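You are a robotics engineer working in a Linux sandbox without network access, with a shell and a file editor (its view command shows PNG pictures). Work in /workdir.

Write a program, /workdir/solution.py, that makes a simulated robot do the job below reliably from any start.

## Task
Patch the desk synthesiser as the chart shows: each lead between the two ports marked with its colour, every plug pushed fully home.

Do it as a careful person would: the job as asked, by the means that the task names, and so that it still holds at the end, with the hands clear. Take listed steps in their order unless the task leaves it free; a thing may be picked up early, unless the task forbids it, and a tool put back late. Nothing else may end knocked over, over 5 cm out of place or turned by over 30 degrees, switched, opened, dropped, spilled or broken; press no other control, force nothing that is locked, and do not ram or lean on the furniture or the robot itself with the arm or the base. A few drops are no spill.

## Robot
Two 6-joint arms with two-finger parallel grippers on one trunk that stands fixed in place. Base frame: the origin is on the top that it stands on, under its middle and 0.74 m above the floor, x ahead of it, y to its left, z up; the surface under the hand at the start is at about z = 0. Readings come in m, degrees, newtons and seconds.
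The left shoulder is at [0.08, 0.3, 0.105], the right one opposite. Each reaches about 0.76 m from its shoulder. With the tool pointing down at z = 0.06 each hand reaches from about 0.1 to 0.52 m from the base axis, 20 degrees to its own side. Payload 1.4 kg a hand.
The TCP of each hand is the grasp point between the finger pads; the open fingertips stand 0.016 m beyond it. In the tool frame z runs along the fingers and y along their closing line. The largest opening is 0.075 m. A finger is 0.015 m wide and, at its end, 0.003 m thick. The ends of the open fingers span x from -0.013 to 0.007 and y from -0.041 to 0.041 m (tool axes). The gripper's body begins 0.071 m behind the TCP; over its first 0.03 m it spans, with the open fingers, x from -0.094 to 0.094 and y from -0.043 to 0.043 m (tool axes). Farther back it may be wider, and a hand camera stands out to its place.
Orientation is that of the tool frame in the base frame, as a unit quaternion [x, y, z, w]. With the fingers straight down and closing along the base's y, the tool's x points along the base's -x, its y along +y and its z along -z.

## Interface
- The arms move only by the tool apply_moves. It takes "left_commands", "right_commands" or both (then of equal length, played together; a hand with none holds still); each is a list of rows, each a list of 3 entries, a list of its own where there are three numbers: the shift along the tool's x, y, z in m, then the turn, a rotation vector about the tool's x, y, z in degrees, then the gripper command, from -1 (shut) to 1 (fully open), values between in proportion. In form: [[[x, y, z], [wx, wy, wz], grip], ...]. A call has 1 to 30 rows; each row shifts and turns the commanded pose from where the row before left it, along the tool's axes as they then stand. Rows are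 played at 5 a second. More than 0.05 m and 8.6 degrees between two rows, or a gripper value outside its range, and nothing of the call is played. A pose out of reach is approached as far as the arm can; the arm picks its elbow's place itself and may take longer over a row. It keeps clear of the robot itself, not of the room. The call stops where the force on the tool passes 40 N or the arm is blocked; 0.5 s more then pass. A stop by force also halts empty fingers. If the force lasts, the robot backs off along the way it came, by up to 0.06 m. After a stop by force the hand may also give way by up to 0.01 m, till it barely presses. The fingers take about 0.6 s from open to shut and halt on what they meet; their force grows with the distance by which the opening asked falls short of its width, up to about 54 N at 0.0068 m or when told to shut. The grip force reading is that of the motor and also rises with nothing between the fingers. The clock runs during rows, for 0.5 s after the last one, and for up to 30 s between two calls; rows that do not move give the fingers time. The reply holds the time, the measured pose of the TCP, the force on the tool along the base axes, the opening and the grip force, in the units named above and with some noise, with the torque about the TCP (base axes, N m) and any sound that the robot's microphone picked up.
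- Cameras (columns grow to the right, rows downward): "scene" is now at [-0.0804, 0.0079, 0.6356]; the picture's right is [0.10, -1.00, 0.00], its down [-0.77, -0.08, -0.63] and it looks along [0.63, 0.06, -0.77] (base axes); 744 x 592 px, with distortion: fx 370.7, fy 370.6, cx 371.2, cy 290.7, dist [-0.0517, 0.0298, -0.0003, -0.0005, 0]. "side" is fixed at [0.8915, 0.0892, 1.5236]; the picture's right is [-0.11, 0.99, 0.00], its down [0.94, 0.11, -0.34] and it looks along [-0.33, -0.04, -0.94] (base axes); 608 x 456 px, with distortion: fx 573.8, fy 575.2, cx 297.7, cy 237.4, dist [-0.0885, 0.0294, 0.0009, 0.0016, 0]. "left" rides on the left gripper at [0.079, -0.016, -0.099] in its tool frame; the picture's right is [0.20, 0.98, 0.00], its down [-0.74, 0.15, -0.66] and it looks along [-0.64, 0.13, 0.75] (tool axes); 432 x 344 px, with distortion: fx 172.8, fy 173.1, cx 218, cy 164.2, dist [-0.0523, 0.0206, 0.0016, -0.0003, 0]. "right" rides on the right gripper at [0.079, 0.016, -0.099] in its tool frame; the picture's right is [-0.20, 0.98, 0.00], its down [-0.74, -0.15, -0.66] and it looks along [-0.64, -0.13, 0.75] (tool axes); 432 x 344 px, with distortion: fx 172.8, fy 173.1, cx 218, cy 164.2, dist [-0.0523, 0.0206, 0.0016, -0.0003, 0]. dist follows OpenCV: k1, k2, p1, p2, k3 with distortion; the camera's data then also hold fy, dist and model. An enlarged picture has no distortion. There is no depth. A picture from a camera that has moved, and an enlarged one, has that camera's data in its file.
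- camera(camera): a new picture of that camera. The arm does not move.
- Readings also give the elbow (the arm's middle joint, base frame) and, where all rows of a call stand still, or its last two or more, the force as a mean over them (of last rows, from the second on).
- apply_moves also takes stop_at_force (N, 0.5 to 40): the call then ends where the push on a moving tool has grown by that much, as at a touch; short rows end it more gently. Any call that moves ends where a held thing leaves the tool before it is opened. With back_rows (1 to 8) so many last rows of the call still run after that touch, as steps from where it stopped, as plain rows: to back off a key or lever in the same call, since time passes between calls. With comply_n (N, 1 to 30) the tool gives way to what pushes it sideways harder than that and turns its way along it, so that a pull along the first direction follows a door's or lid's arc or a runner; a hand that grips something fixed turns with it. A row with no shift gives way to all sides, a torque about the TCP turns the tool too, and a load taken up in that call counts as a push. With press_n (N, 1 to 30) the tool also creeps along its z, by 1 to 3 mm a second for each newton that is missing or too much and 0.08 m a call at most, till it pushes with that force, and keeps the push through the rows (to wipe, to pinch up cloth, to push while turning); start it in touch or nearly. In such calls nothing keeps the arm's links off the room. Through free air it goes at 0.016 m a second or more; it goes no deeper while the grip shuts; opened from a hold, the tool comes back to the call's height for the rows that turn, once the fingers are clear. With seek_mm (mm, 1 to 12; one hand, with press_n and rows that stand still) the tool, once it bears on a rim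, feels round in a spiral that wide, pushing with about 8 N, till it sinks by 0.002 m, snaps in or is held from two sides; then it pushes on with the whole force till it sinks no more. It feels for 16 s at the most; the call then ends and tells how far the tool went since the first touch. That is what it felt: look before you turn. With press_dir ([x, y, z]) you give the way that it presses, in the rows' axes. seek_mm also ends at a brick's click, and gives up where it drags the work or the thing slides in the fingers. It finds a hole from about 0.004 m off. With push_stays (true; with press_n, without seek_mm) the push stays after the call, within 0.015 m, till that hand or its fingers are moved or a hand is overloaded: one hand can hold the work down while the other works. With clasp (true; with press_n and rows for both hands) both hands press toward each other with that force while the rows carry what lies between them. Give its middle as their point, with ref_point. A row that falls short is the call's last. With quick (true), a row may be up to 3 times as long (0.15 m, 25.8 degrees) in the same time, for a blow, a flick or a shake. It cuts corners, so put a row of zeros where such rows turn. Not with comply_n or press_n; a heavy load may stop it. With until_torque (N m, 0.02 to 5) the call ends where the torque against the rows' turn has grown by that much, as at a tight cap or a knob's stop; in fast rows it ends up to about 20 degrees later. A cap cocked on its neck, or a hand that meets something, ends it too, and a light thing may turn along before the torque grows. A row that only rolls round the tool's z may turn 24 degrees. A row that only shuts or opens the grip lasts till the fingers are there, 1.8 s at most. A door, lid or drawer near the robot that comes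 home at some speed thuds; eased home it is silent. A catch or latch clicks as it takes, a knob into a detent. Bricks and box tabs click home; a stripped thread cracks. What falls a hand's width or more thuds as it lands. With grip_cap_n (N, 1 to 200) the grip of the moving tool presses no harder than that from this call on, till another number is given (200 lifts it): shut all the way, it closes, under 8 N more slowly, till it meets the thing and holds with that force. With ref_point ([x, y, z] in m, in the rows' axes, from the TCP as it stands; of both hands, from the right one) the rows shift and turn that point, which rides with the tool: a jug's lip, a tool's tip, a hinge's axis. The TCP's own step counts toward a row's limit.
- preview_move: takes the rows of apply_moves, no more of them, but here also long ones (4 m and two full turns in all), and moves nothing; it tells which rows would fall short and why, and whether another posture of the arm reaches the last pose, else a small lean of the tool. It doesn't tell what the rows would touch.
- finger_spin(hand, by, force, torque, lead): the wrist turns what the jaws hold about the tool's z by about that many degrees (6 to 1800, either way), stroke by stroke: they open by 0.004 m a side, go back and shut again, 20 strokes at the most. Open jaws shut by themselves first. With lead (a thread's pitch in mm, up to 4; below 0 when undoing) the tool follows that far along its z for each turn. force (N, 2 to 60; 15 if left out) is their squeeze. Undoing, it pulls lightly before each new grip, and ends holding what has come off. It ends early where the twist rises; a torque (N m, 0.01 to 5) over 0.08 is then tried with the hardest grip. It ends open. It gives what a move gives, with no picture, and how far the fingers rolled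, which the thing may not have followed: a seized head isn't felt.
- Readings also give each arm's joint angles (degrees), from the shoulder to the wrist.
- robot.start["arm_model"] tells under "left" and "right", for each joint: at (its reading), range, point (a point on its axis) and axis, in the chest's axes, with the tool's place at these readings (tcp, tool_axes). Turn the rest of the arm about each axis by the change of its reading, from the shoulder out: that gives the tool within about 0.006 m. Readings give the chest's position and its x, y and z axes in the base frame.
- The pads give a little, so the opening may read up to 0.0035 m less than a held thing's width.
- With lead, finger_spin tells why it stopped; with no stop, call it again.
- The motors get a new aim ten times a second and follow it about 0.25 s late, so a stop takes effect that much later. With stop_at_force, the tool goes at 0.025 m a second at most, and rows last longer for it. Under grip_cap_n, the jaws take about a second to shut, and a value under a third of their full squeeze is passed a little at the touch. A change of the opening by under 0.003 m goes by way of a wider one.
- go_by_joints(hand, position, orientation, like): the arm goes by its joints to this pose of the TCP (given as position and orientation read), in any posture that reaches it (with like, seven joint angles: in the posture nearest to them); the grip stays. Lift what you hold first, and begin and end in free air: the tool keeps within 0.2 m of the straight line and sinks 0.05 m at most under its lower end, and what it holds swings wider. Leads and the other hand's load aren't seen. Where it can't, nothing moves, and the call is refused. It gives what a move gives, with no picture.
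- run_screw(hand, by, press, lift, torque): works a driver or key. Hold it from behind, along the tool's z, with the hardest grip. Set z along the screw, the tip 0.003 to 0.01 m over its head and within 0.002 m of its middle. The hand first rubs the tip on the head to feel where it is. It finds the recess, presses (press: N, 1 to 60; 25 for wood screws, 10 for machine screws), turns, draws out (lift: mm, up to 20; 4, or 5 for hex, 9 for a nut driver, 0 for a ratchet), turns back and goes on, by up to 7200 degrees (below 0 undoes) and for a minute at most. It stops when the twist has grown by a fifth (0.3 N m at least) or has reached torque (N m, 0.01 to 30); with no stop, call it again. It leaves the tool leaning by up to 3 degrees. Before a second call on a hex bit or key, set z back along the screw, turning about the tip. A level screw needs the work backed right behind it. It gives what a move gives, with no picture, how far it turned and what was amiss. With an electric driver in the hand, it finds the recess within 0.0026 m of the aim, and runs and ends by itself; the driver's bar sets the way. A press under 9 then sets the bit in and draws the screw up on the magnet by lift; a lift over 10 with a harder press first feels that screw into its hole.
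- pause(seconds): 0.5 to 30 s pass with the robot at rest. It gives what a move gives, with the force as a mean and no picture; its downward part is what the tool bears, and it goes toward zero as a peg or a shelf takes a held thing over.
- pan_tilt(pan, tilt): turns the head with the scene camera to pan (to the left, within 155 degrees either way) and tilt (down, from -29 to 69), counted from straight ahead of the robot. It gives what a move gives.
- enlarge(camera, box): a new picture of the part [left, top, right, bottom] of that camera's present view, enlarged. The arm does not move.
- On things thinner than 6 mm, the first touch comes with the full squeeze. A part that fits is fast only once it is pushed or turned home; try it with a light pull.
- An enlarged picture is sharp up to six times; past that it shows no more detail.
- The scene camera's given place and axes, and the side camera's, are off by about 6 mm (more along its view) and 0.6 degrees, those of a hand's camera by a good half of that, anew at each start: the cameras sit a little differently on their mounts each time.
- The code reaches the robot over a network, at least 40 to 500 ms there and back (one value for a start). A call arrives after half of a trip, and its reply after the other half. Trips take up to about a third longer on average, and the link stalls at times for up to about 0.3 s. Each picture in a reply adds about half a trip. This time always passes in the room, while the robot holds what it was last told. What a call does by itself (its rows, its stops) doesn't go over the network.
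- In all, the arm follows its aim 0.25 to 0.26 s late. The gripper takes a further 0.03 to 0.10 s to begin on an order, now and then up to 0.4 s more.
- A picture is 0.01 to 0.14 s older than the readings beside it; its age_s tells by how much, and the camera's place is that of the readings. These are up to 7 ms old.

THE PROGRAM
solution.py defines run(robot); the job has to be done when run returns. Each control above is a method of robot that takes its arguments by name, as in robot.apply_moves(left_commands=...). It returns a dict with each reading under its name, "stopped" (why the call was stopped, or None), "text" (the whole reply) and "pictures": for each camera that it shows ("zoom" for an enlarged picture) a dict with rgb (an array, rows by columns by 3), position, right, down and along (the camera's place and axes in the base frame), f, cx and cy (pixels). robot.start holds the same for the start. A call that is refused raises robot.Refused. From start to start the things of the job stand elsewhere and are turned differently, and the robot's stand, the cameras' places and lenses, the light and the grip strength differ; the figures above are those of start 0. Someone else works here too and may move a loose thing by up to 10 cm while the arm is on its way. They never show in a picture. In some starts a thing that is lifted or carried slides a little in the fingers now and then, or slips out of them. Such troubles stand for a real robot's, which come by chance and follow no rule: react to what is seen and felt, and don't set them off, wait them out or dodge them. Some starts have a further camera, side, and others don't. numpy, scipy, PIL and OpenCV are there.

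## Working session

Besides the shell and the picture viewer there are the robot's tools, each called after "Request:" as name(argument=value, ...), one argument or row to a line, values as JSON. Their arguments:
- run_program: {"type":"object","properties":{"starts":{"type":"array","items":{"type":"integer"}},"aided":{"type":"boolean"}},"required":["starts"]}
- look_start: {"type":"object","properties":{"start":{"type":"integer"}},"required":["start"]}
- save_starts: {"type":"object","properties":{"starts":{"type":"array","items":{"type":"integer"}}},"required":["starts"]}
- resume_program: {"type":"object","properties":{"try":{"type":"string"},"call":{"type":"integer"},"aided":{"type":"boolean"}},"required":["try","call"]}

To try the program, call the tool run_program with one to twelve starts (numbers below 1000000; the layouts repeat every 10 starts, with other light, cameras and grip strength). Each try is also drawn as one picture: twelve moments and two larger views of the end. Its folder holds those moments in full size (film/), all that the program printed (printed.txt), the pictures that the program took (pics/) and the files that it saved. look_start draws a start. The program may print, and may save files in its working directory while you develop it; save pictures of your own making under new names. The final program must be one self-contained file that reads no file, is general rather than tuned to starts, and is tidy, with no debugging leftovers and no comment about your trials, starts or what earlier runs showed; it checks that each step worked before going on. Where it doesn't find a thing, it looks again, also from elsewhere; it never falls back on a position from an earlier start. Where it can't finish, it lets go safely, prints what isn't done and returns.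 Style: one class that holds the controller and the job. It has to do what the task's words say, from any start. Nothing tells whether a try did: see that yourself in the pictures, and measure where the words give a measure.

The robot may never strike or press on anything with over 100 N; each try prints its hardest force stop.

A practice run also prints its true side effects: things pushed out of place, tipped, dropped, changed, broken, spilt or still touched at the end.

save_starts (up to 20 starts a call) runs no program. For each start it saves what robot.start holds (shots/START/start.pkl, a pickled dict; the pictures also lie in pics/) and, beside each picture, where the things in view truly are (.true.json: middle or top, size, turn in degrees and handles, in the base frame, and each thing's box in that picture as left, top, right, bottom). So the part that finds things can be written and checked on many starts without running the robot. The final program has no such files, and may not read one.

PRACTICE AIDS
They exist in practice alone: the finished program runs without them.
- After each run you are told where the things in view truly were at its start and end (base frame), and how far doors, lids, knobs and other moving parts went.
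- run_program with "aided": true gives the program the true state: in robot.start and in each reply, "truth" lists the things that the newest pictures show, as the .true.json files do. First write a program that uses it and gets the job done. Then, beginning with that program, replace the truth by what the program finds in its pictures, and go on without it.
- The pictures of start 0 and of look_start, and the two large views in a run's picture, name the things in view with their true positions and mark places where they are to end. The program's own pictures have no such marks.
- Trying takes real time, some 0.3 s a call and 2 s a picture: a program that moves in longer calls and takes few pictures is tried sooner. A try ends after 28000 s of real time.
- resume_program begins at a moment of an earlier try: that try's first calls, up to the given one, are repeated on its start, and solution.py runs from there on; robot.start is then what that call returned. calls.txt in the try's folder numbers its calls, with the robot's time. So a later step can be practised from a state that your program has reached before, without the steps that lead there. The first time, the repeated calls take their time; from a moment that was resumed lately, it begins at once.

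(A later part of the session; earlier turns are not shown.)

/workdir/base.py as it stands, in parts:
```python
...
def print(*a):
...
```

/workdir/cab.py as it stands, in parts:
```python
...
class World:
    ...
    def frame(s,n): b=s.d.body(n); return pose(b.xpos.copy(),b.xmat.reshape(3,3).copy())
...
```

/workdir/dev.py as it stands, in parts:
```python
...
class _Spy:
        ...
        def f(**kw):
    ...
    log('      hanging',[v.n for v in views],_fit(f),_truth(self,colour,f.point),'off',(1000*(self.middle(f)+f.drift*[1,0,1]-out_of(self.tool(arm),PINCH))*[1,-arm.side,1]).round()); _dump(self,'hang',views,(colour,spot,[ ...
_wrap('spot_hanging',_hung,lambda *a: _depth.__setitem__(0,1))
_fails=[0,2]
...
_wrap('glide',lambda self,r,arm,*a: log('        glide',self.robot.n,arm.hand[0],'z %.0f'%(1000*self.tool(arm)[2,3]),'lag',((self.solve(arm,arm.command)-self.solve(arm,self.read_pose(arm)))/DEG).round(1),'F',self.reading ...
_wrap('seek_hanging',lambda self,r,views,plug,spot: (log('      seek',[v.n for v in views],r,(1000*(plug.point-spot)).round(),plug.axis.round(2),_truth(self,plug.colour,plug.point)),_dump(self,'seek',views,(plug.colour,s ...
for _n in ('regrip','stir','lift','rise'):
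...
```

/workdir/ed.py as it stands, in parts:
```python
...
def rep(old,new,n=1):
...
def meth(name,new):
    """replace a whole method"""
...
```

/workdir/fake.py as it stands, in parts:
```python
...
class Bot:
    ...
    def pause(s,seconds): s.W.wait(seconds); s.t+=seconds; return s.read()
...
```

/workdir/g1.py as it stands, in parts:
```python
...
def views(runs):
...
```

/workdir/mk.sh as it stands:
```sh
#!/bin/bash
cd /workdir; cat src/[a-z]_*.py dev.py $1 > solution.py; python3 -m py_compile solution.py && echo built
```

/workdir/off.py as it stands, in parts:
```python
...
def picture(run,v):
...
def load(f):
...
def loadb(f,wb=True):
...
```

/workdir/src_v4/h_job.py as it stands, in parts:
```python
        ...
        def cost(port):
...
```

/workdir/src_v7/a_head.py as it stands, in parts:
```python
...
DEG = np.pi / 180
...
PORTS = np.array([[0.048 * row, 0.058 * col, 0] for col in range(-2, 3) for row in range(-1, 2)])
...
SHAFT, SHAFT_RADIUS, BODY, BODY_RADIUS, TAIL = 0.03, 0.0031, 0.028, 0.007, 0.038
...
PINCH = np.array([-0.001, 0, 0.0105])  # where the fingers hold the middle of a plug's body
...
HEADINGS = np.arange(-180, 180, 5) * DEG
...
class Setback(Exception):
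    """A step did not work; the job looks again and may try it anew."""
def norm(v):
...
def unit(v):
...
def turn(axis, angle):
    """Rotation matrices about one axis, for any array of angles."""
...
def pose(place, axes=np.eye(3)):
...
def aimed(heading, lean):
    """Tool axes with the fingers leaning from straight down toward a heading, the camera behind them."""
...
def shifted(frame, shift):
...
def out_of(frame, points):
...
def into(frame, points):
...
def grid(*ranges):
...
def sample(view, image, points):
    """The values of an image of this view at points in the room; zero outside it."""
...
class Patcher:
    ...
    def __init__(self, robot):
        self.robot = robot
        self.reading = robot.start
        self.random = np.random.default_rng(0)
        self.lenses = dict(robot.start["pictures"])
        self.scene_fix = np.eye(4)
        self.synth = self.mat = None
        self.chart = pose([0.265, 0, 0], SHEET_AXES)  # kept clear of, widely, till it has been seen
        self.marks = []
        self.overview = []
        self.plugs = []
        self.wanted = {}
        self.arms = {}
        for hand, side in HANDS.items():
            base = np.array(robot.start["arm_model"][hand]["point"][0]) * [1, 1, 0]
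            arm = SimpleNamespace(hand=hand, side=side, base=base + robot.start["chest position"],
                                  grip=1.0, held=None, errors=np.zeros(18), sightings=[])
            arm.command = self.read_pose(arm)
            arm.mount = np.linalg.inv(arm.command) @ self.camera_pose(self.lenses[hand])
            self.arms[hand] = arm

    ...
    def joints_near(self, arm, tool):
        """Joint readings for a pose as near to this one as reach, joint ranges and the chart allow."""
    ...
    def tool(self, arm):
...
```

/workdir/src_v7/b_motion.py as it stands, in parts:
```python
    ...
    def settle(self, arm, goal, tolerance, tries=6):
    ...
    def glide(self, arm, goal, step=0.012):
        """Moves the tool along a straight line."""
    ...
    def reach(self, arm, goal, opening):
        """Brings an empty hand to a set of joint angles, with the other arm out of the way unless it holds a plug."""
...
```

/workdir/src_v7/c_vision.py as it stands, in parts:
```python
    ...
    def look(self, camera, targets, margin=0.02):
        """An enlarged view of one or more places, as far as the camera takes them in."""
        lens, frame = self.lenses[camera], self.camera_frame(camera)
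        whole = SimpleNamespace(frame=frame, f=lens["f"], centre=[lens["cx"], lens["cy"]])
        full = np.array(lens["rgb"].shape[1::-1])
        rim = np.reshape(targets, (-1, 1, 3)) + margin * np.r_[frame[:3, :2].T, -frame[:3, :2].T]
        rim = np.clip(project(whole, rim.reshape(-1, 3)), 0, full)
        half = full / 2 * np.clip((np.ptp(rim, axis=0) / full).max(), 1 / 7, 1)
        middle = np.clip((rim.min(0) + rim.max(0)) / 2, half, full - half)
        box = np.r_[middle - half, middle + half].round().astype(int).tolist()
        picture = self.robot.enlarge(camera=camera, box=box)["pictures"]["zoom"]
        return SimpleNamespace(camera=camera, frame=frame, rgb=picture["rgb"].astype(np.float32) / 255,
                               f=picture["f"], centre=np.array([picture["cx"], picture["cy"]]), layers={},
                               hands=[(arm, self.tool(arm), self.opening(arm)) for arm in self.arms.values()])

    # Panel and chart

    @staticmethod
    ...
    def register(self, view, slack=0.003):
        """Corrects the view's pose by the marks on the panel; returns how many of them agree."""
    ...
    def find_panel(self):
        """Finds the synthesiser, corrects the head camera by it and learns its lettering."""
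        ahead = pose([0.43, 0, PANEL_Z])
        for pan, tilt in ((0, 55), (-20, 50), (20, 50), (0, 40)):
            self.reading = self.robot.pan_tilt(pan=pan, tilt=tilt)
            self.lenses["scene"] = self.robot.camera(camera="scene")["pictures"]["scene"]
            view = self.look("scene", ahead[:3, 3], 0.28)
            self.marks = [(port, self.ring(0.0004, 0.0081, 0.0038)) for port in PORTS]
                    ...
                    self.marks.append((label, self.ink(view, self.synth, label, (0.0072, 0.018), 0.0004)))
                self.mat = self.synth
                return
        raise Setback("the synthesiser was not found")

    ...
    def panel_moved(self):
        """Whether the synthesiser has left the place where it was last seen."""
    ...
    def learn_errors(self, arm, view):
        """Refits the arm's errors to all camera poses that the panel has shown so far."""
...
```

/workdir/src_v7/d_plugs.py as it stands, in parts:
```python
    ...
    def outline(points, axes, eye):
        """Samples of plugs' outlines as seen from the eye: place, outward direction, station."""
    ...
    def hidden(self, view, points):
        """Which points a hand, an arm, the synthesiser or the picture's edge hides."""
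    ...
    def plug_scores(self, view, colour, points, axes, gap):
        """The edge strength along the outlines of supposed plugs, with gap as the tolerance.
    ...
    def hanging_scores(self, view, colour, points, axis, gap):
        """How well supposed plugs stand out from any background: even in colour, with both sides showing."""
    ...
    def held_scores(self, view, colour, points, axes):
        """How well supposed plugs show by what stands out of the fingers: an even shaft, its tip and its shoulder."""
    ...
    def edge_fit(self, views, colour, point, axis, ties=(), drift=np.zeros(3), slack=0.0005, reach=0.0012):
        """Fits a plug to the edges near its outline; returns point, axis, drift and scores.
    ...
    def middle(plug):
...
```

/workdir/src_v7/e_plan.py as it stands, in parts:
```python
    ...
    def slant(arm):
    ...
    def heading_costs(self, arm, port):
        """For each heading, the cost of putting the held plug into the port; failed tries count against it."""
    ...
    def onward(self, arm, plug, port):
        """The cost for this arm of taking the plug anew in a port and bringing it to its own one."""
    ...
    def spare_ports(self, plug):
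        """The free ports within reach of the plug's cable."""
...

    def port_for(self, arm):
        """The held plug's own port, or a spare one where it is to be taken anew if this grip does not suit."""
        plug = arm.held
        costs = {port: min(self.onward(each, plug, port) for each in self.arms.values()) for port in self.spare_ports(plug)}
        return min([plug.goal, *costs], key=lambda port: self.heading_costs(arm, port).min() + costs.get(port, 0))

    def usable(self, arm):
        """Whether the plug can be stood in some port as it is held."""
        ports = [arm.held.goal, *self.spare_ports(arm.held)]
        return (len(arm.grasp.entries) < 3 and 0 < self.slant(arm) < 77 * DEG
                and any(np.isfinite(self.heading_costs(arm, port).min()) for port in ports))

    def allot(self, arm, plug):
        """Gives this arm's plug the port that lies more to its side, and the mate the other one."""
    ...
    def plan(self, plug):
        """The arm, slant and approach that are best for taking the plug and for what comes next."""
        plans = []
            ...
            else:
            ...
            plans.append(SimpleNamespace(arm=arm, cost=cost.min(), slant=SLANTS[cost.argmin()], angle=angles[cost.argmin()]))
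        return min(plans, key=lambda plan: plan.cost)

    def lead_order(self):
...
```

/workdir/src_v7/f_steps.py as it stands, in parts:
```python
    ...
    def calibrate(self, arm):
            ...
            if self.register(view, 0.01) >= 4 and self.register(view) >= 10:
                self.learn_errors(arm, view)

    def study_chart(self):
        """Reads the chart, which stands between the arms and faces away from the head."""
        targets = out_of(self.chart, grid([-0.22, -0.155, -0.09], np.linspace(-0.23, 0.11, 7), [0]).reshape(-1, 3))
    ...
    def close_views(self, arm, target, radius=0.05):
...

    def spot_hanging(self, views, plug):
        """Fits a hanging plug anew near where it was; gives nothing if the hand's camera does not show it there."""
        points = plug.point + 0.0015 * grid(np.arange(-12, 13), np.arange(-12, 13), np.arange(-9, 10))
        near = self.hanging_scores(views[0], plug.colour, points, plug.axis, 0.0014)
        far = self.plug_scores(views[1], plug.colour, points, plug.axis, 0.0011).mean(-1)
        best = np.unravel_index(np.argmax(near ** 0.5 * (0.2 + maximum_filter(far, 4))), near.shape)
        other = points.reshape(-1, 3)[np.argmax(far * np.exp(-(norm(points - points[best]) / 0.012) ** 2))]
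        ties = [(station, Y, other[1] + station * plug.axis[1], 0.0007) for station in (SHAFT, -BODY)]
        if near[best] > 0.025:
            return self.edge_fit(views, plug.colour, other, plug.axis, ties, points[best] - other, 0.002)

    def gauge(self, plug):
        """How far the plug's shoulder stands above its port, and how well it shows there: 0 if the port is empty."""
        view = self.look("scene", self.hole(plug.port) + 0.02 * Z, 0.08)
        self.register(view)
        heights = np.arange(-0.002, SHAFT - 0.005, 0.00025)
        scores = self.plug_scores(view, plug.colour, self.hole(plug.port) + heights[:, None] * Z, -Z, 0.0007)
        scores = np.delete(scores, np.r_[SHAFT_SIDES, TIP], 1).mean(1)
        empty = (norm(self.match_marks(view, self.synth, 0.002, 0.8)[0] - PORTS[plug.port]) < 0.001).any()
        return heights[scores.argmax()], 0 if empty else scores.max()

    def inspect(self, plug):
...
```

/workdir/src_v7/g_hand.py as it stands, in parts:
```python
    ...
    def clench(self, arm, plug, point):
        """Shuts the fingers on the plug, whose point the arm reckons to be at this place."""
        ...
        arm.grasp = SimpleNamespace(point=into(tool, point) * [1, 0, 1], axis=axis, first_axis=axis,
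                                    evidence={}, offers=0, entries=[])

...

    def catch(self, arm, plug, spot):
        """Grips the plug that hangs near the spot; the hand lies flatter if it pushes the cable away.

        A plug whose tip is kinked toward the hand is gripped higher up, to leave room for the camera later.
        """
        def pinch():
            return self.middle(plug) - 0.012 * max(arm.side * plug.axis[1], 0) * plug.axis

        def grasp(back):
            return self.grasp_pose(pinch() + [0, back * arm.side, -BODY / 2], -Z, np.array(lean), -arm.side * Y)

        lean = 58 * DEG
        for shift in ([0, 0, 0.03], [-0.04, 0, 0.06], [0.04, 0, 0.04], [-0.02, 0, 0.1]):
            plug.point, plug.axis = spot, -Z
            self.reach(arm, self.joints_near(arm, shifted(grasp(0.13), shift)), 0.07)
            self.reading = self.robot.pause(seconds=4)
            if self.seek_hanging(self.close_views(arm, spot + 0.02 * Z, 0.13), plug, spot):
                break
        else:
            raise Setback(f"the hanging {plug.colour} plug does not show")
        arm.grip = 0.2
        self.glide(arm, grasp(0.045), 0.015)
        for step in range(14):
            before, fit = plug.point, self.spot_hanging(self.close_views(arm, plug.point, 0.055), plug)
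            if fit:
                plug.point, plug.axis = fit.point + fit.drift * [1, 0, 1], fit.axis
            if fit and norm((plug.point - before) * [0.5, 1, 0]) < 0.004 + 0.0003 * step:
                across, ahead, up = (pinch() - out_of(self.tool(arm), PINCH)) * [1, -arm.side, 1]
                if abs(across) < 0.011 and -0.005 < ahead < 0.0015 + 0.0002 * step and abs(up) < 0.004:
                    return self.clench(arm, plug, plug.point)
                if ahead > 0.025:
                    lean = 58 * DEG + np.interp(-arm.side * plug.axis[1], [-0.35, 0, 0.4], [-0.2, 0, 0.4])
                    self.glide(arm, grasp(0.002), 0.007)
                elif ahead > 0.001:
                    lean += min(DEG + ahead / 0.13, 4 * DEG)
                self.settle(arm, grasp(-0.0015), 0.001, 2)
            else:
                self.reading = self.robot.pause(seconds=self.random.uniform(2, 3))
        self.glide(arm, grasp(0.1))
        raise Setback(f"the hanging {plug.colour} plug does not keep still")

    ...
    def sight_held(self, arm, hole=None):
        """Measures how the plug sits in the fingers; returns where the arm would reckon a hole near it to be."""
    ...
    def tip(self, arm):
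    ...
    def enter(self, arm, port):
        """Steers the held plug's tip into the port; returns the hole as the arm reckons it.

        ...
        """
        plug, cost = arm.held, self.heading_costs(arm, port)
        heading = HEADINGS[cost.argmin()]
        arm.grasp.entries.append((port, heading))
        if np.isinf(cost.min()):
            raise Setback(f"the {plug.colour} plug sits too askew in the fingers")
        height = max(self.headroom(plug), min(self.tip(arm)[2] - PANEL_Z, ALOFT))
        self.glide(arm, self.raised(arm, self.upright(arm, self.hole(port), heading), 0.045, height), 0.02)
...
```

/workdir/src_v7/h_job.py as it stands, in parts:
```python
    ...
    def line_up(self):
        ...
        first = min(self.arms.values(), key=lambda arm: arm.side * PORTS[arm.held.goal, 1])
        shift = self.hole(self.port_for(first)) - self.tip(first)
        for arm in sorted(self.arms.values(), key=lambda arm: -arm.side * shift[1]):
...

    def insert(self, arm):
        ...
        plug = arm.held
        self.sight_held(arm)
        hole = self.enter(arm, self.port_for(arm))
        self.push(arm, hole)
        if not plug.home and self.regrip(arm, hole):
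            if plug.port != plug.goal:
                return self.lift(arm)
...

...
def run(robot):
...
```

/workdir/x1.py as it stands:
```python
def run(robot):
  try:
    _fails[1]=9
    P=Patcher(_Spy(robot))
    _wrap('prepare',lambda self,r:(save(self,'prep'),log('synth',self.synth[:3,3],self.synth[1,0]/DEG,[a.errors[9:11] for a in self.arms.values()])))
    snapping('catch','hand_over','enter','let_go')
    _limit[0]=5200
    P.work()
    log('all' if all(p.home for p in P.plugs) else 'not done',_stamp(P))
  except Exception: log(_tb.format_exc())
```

View /workdir/tmp/o.png

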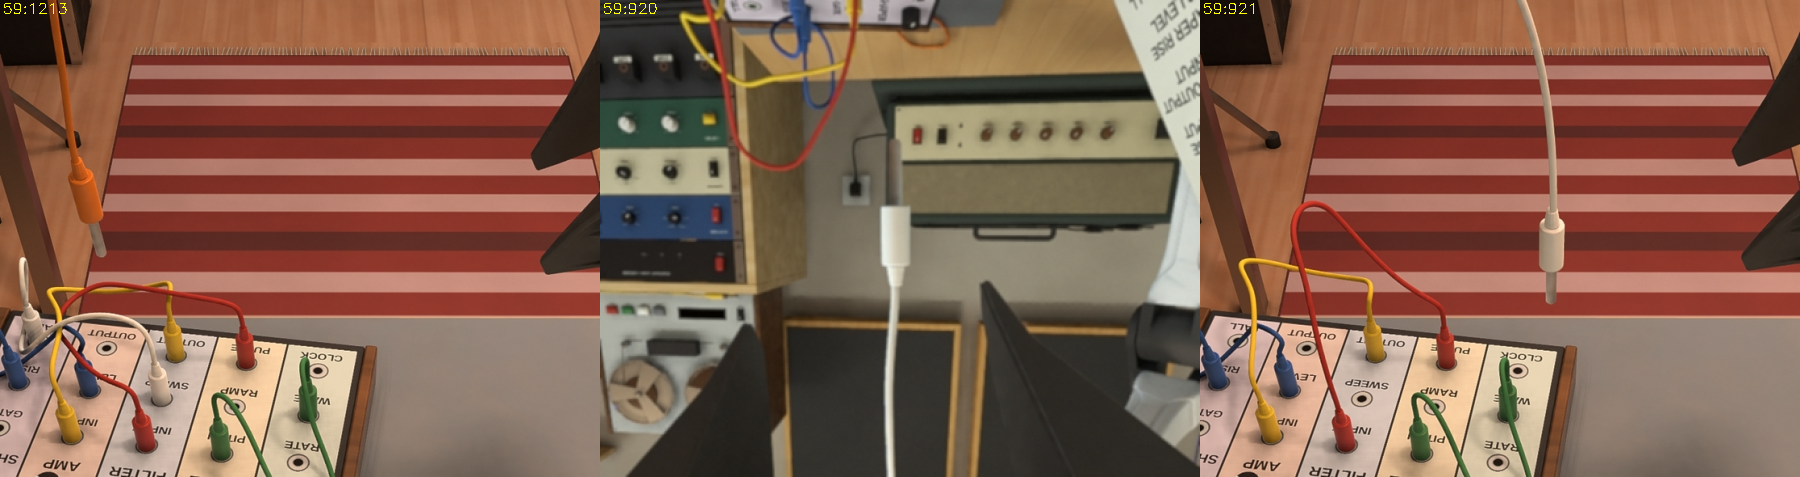

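```bash
cd /workdir && cat > p1.py <<'E'
from ed import *
rep('''        return min(plans, key=lambda plan: plan.cost)
''','''        best = min(plans, key=lambda plan: plan.cost)
        if plug.mate.port is None:
            self.allot(best.arm, plug)
        return best
''')
meth('port_for','''
    def port_for(self, arm):
        """The held plug's own port, or a spare one where it is to be taken anew, or none if its grip suits neither."""
        plug = arm.held
        costs = {port: min(self.onward(each, plug, port) for each in self.arms.values()) for port in self.spare_ports(plug)}
        costs = {port: self.heading_costs(arm, port).min() + costs.get(port, 0) for port in [plug.goal, *costs]}
        return min(costs, key=costs.get) if np.isfinite(min(costs.values())) else None
''')
meth('usable','''
    def usable(self, arm):
        """Whether the plug can be stood in some port as it is held; notes that port."""
        arm.grasp.port = self.port_for(arm) if len(arm.grasp.entries) < 3 and 0 < self.slant(arm) < 77 * DEG else None
        return arm.grasp.port is not None
''')
rep("shift = self.hole(self.port_for(first)) - self.tip(first)","shift = self.hole(first.grasp.port) - self.tip(first)")
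rep('''        self.sight_held(arm)
        hole = self.enter(arm, self.port_for(arm))
''','''        self.sight_held(arm)
        if not self.usable(arm):
            raise Setback(f"the {plug.colour} plug sits too askew in the fingers")
        hole = self.enter(arm, arm.grasp.port)
''')
rep('''        plug, cost = arm.held, self.heading_costs(arm, port)
        heading = HEADINGS[cost.argmin()]
        arm.grasp.entries.append((port, heading))
        if np.isinf(cost.min()):
            raise Setback(f"the {plug.colour} plug sits too askew in the fingers")
''','''        plug, heading = arm.held, HEADINGS[self.heading_costs(arm, port).argmin()]
        arm.grasp.entries.append((port, heading))
''')
rep("evidence={}, offers=0, entries=[])","evidence={}, offers=0, entries=[], port=None)")
# white balance
rep("        self.scene_fix = np.eye(4)\n","        self.whites = {camera: np.full(3, 255, np.float32) for camera in self.lenses}\n        self.scene_fix = np.eye(4)\n")
rep('''rgb=picture["rgb"].astype(np.float32) / 255,''','''rgb=picture["rgb"].astype(np.float32) / self.whites[camera],''')
rep('''    # Panel and chart
''','''    def balance(self, view):
        """Learns a camera's colour cast from the panel, whose pale columns add up to grey."""
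        pale = sample(view, view.rgb, out_of(self.synth, PORTS + 0.018 * Y))
        cast = pale[pale.min(1) >= 0.6 * pale.min(1).max()].mean(0)
        self.whites[view.camera] *= cast / cast.mean()

    # Panel and chart
''')
rep('''                self.mat = self.synth
                return
''','''                self.mat = self.synth
                return self.balance(view)
''')
rep('''                self.learn_errors(arm, view)

    def study''','''                self.learn_errors(arm, view)
                self.balance(view)

    def study''')
meth('seek_hanging','''
    def seek_hanging(self, views, plug, spot, kink):
        """Looks for a plug that hangs near the spot, up to kink off the plumb: in the head's view, then along its lines of sight."""
        def best_tilts(view):
            axes = turn(unit((spot - view.frame[:3, 3]) * [1, 1, 0]), np.arange(-kink, kink + DEG, 8 * DEG)) @ -Z
            scores = np.array([self.hanging_scores(view, plug.colour, points, axis, 0.0025) for axis in axes])
            return scores.max(0), axes[scores.argmax(0)]

        points = spot + grid([0], np.arange(-0.14, 0.14, 0.003), np.arange(-0.07, 0.13, 0.006))[0]
        scores = best_tilts(views[1])[0]
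        scores *= 1 + (scores == maximum_filter(scores, 7))
        points = points.reshape(-1, 3)[np.argsort(-scores.ravel())[:12], None] + np.arange(-2, 3)[:, None] * 0.008 * Z
        points = points + np.arange(-0.09, 0.09, 0.0035)[:, None, None, None] * unit(points - views[1].frame[:3, 3])
        points = points[points[..., 2] > spot[2] - 0.03]
        (near, near_axes), (far, far_axes) = map(best_tilts, views)
        best = np.argmax(near * far)
        slopes = [axis / -axis[2] for axis in (near_axes[best], far_axes[best])]
        plug.point, plug.axis = points[best], unit(sum(slopes) + Z)
        return near[best] > 0.08 and far[best] > 0.04
''')
meth('spot_hanging','''
    def spot_hanging(self, views, plug):
        """Fits a hanging plug anew near where it was; gives nothing if the hand's camera does not show it there."""
        hand, head = views
        eye = head.frame[:3, 3]
        places = plug.point + 0.0015 * grid([0], np.arange(-14, 15), np.arange(-13, 14))[0]
        covered = self.hidden(head, self.outline(places[::2, ::2], plug.axis, eye)[0]).repeat(2, 0).repeat(2, 1)[1:, 1:]
        far = np.where(covered, 0.45, self.plug_scores(head, plug.colour, places, plug.axis, 0.0011)).mean(-1)
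        about = maximum_filter(far, 3)
        likely = about >= np.percentile(about, 80)
        depths = 0.0018 * np.arange(-12, 13)[:, None] * unit(plug.point - eye)
        points = (places[likely] + depths[:, None]).reshape(-1, 3)
        near = self.hanging_scores(hand, plug.colour, points, plug.axis, 0.0014)
        best = np.argmax(near * self.held_scores(hand, plug.colour, points, plug.axis) * np.tile(about[likely], len(depths)) ** 8
                         * np.exp(-(norm(points - plug.point) / 0.018) ** 2))
        places = places + depths[best // likely.sum()]
        other = places.reshape(-1, 3)[np.argmax(far * np.exp(-(norm(places - points[best]) / 0.012) ** 2))]
        ties = [(station, Y, other[1] + station * plug.axis[1], 0.0007) for station in (SHAFT, -BODY)]
        if near[best] > 0.015:
            return self.edge_fit(views, plug.colour, other, plug.axis, ties, points[best] - other, 0.002)
''')
meth('catch','''
    def catch(self, arm, plug, spot):
        """Grips the plug that hangs near the spot, once it is still; the hand lies flatter if it pushes the cable away.

        A plug whose tip is kinked toward the hand is gripped higher up, to leave room for the camera later.
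        """
        def pinch():
            return self.middle(plug) - 0.012 * max(arm.side * plug.axis[1], 0) * plug.axis

        def grasp(back):
            along = aimed(-arm.side * 90 * DEG, lean)[:, 2]
            across = unit(np.cross(along, plug.axis * [1, 0, 1]))
            axes = np.c_[np.cross(across, along), across, along]
            return pose(pinch() + back * arm.side * Y - axes @ PINCH, axes)

        lean = 58 * DEG
        for shift, kink in (([0, 0, 0.03], 24), ([-0.04, 0, 0.06], 56), ([0.04, 0, 0.04], 40), ([-0.02, 0, 0.1], 56)):
            plug.point, plug.axis = spot, -Z
            self.reach(arm, self.joints_near(arm, shifted(grasp(0.13), shift)), 0.07)
            self.reading = self.robot.pause(seconds=4)
            if self.seek_hanging(self.close_views(arm, spot + 0.02 * Z, 0.13), plug, spot, kink * DEG):
                break
        else:
            raise Setback(f"the hanging {plug.colour} plug does not show")
        arm.grip = 0.2
        self.glide(arm, grasp(0.045), 0.015)
        places = [plug.point]
        for step in range(16):
            fit = self.spot_hanging(self.close_views(arm, plug.point, 0.055), plug)
            if fit:
                plug.point, plug.axis = fit.point + fit.drift * [1, 0, 1], fit.axis
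                places.append(plug.point)
            ahead, across, up = (PINCH - into(self.tool(arm), pinch())) @ turn(Y, lean)
            sway = norm(np.ptp(places[-3 if ahead > 0.025 else -2:], axis=0) * [0.5, 1, 0])
            if fit and sway < 0.004 + 0.0003 * step:
                if abs(across) < 0.011 and -0.005 < ahead < 0.0015 + 0.0002 * step and abs(up) < 0.004:
                    return self.clench(arm, plug, plug.point)
                if ahead > 0.025:
                    lean = 58 * DEG + np.interp(-arm.side * plug.axis[1], [-0.35, 0, 0.4], [-0.2, 0, 0.4])
                    self.glide(arm, grasp(0.002), 0.007)
                elif ahead > 0.001:
                    lean += min(DEG + ahead / 0.13, 4 * DEG)
                self.settle(arm, grasp(-0.0015), 0.001, 2)
            else:
                self.reading = self.robot.pause(seconds=self.random.uniform(2, 3) + min(400 * sway, 8))
        self.glide(arm, grasp(0.1))
        raise Setback(f"the hanging {plug.colour} plug does not keep still")
''')
rep('''        view = self.look("scene", self.hole(plug.port) + 0.02 * Z, 0.08)
        self.register(view)
''','''        view = self.look("scene", self.hole(plug.port) + 0.02 * Z, 0.08)
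        if self.register(view) < 2 and self.panel_moved():
            view = self.look("scene", self.hole(plug.port) + 0.02 * Z, 0.08)
''')
E
python3 p1.py && sed -i 's/lambda self,r,views,plug,spot: (log(.      seek/lambda self,r,views,plug,spot,kink: (log('"'"'      seek/' dev.py && grep -c "spot,kink" dev.py; cat > k6.py <<'E'
from off import *
from multiprocessing import Pool
def job(f):
    kind,vs,args,truth,st=pickle.load(open(f,'rb'))
    col,spot,fits=args; n=int(f.split('/')[-1][:4]); run=f.split('/')[1]
    t=[x for x in truth or [] if x['name']==col+' patch plug']
    t=min(t,key=lambda x:x['centre'][2]) if t else None
    big=(t and t['tilt']>25) or (col=='orange' and (run[-2:],n) in (('59',1257),('59',1261),('55',1123),('55',1127)))
    if not big and (col!='white' and n%9): return
    if big and t and (run[-2:]=='32' or run[-2:]=='52' and n>830): return
    P,kind,vs,args,truth=loadb(f)
    plug=SimpleNamespace(colour=col); t0=time.time()
    ok=P.seek_hanging(vs,plug,spot,(56 if big else 24)*DEG)
    sc=[P.hanging_scores(v,col,plug.point[None],plug.axis,.0025)[0] for v in vs]
    return '%s:%d %s %s err %s tilt %s/%.0f sc %.2f %.2f'%(run[-2:],n,col[0],str(ok)[0],t and '%.0f'%(1000*norm(plug.point-t['centre'])),t and t['tilt'],np.arccos(-plug.axis[2])/DEG,*sc)
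if __name__=='__main__':
    with Pool(2) as p: print(' | '.join(r for r in p.map(job,sorted(glob.glob('runs/036_*/fits/*_seek_*')),1) if r))
E
export OMP_NUM_THREADS=1 OPENBLAS_NUM_THREADS=1; time python3 k6.py
```

```text
1
50:693 r T err 9 tilt 4/0 sc 0.38 0.09 | 50:839 w T err 10 tilt 4/8 sc 0.44 0.42 | 50:861 w T err 11 tilt 8/11 sc 0.18 0.29 | 51:63 b T err 13 tilt 6/8 sc 0.23 0.24 | 51:432 y T err 7 tilt 4/0 sc 0.48 0.37 | 51:833 w T err 7 tilt 4/0 sc 0.49 0.52 | 52:742 w T err 9 tilt 4/0 sc 0.49 0.44 | 52:797 w T err 11 tilt 34/40 sc 0.38 0.28 | 52:801 w T err 9 tilt 34/40 sc 0.02 0.35 | 52:805 w T err 11 tilt 34/42 sc 0.26 0.09 | 52:1233 o T err None tilt None/0 sc 0.30 0.31 | 53:432 y T err 3 tilt 3/0 sc 0.32 0.32 | 53:800 w T err 10 tilt 4/0 sc 0.36 0.59 | 53:822 w T err 11 tilt 4/0 sc 0.26 0.40 | 54:808 w T err 14 tilt 4/0 sc 0.38 0.48 | 54:834 w T err 13 tilt 7/11 sc 0.17 0.43 | 54:888 w T err 13 tilt 42/31 sc 0.16 0.36 | 54:934 w T err 5 tilt 43/40 sc 0.23 0.06 | 54:938 w T err 14 tilt 42/31 sc 0.21 0.13 | 55:836 w T err 18 tilt 2/0 sc 0.45 0.37 | 55:864 w T err 28 tilt 6/8 sc 0.24 0.13 | 55:1123 o F err None tilt None/66 sc 0.01 0.01 | 55:1127 o T err None tilt None/57 sc 0.22 0.01 | 55:1143 o F err None tilt None/31 sc 0.04 0.00 | 56:780 w T err 11 tilt 2/0 sc 0.52 0.36 | 57:63 b T err 9 tilt 3/8 sc 0.24 0.22 | 57:754 w T err 6 tilt 4/0 sc 0.39 0.48 | 57:776 w T err 8 tilt 8/8 sc 0.24 0.30 | 58:834 w T err 8 tilt 2/0 sc 0.57 0.37 | 58:892 w T err 4 tilt 2/0 sc 0.50 0.55 | 58:1025 w F err 66 tilt 27/24 sc 0.04 0.30 | 58:1029 w T err 118 tilt 28/24 sc 0.06 0.05 | 58:1033 w F err 36 tilt 28/57 sc 0.02 0.01 | 58:1243 w T err 6 tilt 28/31 sc 0.22 0.04 | 58:1247 w T err 8 tilt 28/25 sc 0.25 0.05 | 58:1251 w T err 6 tilt 28/29 sc 0.15 0.04 | 58:1255 w F err 84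 tilt 28/48 sc 0.06 0.03 | 58:1263 w T err 8 tilt 28/37 sc 0.12 0.09 | 58:1267 w T err 12 tilt 28/24 sc 0.05 0.06 | 58:1271 w T err 2 tilt 28/24 sc 0.17 0.06 | 58:1275 w F err 76 tilt 28/56 sc 0.08 0.35 | 59:378 g F err 11 tilt 8/26 sc 0.03 0.17 | 59:921 w T err 6 tilt 3/8 sc 0.34 0.38 | 59:925 w T err 5 tilt 2/0 sc 0.44 0.32 | 59:929 w T err 8 tilt 2/0 sc 0.33 0.33 | 59:981 w T err 5 tilt 2/0 sc 0.35 0.26 | 59:1257 o T err None tilt None/56 sc 0.18 0.22 | 59:1261 o T err None tilt None/56 sc 0.38 0.24 | 59:1269 o F err None tilt None/24 sc 0.00 0.22 | 59:1305 o F err None tilt None/24 sc 0.01 0.19 | 61:648 r T err 15 tilt 4/0 sc 0.26 0.10 | 61:779 w T err 11 tilt 4/8 sc 0.55 0.45 | 68:818 w T err 11 tilt 3/0 sc 0.39 0.16 | 68:875 w T err 5 tilt 4/0 sc 0.39 0.38
real	1m22.243s
user	2m21.974s
sys	0m9.789s
```

```bash
cd /workdir && export OMP_NUM_THREADS=1; grep -n "seek\|spot_hang" fake.py | head; sed -i 's/def \(.*\)(self,views,plug,spot)/def \1(self,views,plug,spot,kink=0)/' fake.py; (python3 fake.py orange > tmp/f1.txt 2>&1 &) ; python3 fake.py blue 2>&1 | cut -c1-120 | tail -22; sleep 3; cut -c1-120 tmp/f1.txt | tail -20
```

```text
57:    def spot_hanging(s,views,plug): return s.true_fit(plug.colour,plug.point)
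58:    def seek_hanging(s,views,plug,spot):
59:        f=s.true_fit(plug.colour,spot); plug.point,plug.axis=f.point,f.axis; print('    seek',(1000*(f.point-spot)).round()); return True
Traceback (most recent call last):
  File "/workdir/fake.py", line 92, in <module>
    try: P.patch(c)
         ~~~~~~~^^^
  File "<string>", line 1684, in patch
  File "<string>", line 1655, in advance
  File "<string>", line 1616, in share
  File "/workdir/fake.py", line 75, in g
    r=f(s,*a,**k); b=s.robot; arm=a[0] if a and hasattr(a[0],'hand') else getattr(r,'arm',None)
  File "<string>", line 1384, in catch
TypeError: Sim.seek_hanging() takes 4 positional arguments but 5 were given
  take    l  t9 slant 53 [ 11  41  72  67 -38 -77] limit 12.7 gap 0.1 hands 454.2 brush -0.0 pull -0.0
  lift    l  t11 slant 53 [ 11  38  66  76 -38 -77] limit 10.8 gap 16.5 hands 501.6 brush -0.0 pull -0.0
  hang    l  t28 slant 53 [-45   6  40  36   7 101] limit 7.0 gap 32.0 hands 267.5 brush -0.0 pull -0.2
9.008780002593994
Traceback (most recent call last):
  File "/workdir/fake.py", line 92, in <module>
    try: P.patch(c)
         ~~~~~~~^^^
  File "<string>", line 1684, in patch
  File "<string>", line 1655, in advance
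  File "<string>", line 1616, in share
  File "/workdir/fake.py", line 75, in g
    r=f(s,*a,**k); b=s.robot; arm=a[0] if a and hasattr(a[0],'hand') else getattr(r,'arm',None)
  File "<string>", line 1384, in catch
TypeError: Sim.seek_hanging() takes 4 positional arguments but 5 were given
  take    l  t9 slant 53 [ 14  24 100  66 -36 -73] limit 12.4 gap 0.1 hands 459.3 brush -0.0 pull -0.0
  lift    l  t11 slant 53 [ 14  19  94  77 -36 -73] limit 10.2 gap 17.7 hands 485.0 brush -0.0 pull -0.0
  hang    l  t28 slant 53 [-45   6  40  36   7 101] limit 7.0 gap 32.0 hands 267.5 brush -0.0 pull -0.2
8.652983665466309
```

```bash
cd /workdir && export OMP_NUM_THREADS=1; sed -i 's/def seek_hanging(s,views,plug,spot)/def seek_hanging(s,views,plug,spot,kink)/' fake.py; (python3 fake.py orange > tmp/f1.txt 2>&1 &) ; python3 fake.py blue 2>&1 | cut -c1-100 | tail -19; sleep 3; cut -c1-100 tmp/f1.txt | tail -16
```

```text
  hang    l  t28 slant 53 [-45   6  40  36   7 101] limit 7.0 gap 32.0 hands 267.5 brush -0.0 pull -
    seek [  6. -21.  -0.]
  catch   r  t63 slant 58 [ 25  14  54  77  50 -51] limit 1.1 gap -2.4 hands 132.1 brush -0.0 pull -
  hover   l  t67 slant 53 [-15   6  64  80 -46  52] limit 6.6 gap 147.7 hands 67.0 brush -0.0 pull -
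  hover   r  t68 slant 58 [ 21  17  53  80  52 -54] limit 7.0 gap 163.5 hands 115.6 brush -0.0 pull 
  hover   l  t69 slant 53 [-18  11  59  78 -45  48] limit 7.6 gap 164.7 hands 103.6 brush -0.0 pull 
  enter   r 3 t80 slant 58 [ 22  13  96  35  49 -47] limit 15.1 gap 23.3 hands 102.9 brush -0.0 pull
  push    r  t86 slant 58 [ 22  14  98  33  49 -47] limit 35.0 gap 18.8 hands 134.7 brush -0.0 pull 
  regrip  r  t86 slant 58 [ 22  14  98  33  49 -47] 
  let_go  r  t95 None [  0 -12  82  70   0   0] limit 2.9 gap 4.8 hands 115.1 brush -0.0 pull -0.1
  enter   l 13 t106 slant 53 [ -9  15  89  47 -47  54] limit 2.0 gap 35.0 hands 342.5 brush -0.0 pul
  push    l  t118 slant 53 [ -9  17  93  43 -47  54] limit 37.4 gap 12.6 hands 405.2 brush -0.0 pull
  let_go  l  t131 None [  0 -12  82  70   0   0] limit 0.7 gap 5.0 hands 394.0 brush -0.0 pull -0.0
  take    l  t142 slant 40 [-37  29  66  58 -31  46] limit 1.4 gap 0.4 hands 219.6 brush -0.0 pull -
  lift    l  t150 slant 40 [-37  32  37  83 -31  46] limit 4.3 gap 28.9 hands 195.3 brush -0.0 pull 
  enter   l 10 t161 slant 34 [-24  25  68  64 -25  46] limit 1.3 gap 33.5 hands 209.2 brush -0.0 pul
  push    l  t173 slant 34 [-24  25  73  59 -25  46] limit 23.7 gap 15.2 hands 313.4 brush -0.0 pull
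  let_go  l  t186 None [  0 -12  82  70   0   0] limit 0.9 gap 4.7 hands 300.5 brush -0.0 pull -0.1
47.49007797241211
  take    l  t9 slant 53 [ 14  24 100  66 -36 -73] limit 12.4 gap 0.1 hands 459.3 brush -0.0 pull -0
  lift    l  t11 slant 53 [ 14  19  94  77 -36 -73] limit 10.2 gap 17.7 hands 485.0 brush -0.0 pull 
  hang    l  t28 slant 53 [-45   6  40  36   7 101] limit 7.0 gap 32.0 hands 267.5 brush -0.0 pull -
    seek [ 2. -5.  0.]
  catch   r  t56 slant 60 [ 24  12  58  74  53 -49] limit 1.9 gap -0.6 hands 131.9 brush -0.0 pull -
  hover   l  t60 slant 53 [-16   6  64  80 -46  51] limit 7.0 gap 148.0 hands 73.4 brush -0.0 pull -
  hover   l  t62 slant 53 [ -9   8  61  85 -49  60] limit 2.3 gap 159.1 hands 121.9 brush -0.0 pull 
  hover   r  t63 slant 60 [ 28  19  54  69  50 -44] limit 15.8 gap 144.1 hands 104.2 brush -0.0 pull
  enter   l 12 t73 slant 53 [-10   5 101  44 -46  52] limit 6.1 gap 35.1 hands 103.7 brush -0.0 pull
  push    l  t85 slant 53 [-10   7 105  39 -46  52] limit 27.2 gap 12.7 hands 122.7 brush -0.0 pull 
  let_go  l  t95 None [  0 -12  82  70   0   0] limit 0.8 gap 5.0 hands 114.0 brush -0.0 pull -0.1
  enter   r 2 t105 slant 60 [ 10  28  75  46  55 -54] limit 19.5 gap 35.2 hands 260.3 brush -0.0 pul
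  push    r  t117 slant 60 [ 10  29  78  42  55 -54] limit 32.1 gap 12.8 hands 400.0 brush -0.0 pull
  let_go  r  t130 None [  0 -12  82  70   0   0] limit 0.1 gap 5.0 hands 375.3 brush -0.0 pull -0.1
32.36002159118652
```

```bash
cd /workdir && rm -rf src_v8 && cp -r src src_v8 && sed -i 's/5200/4700/' x1.py && ./mk.sh x1.py && df -h . | tail -1
```

```text
built
/dev/vda        252G   52G   30G  64% /
```

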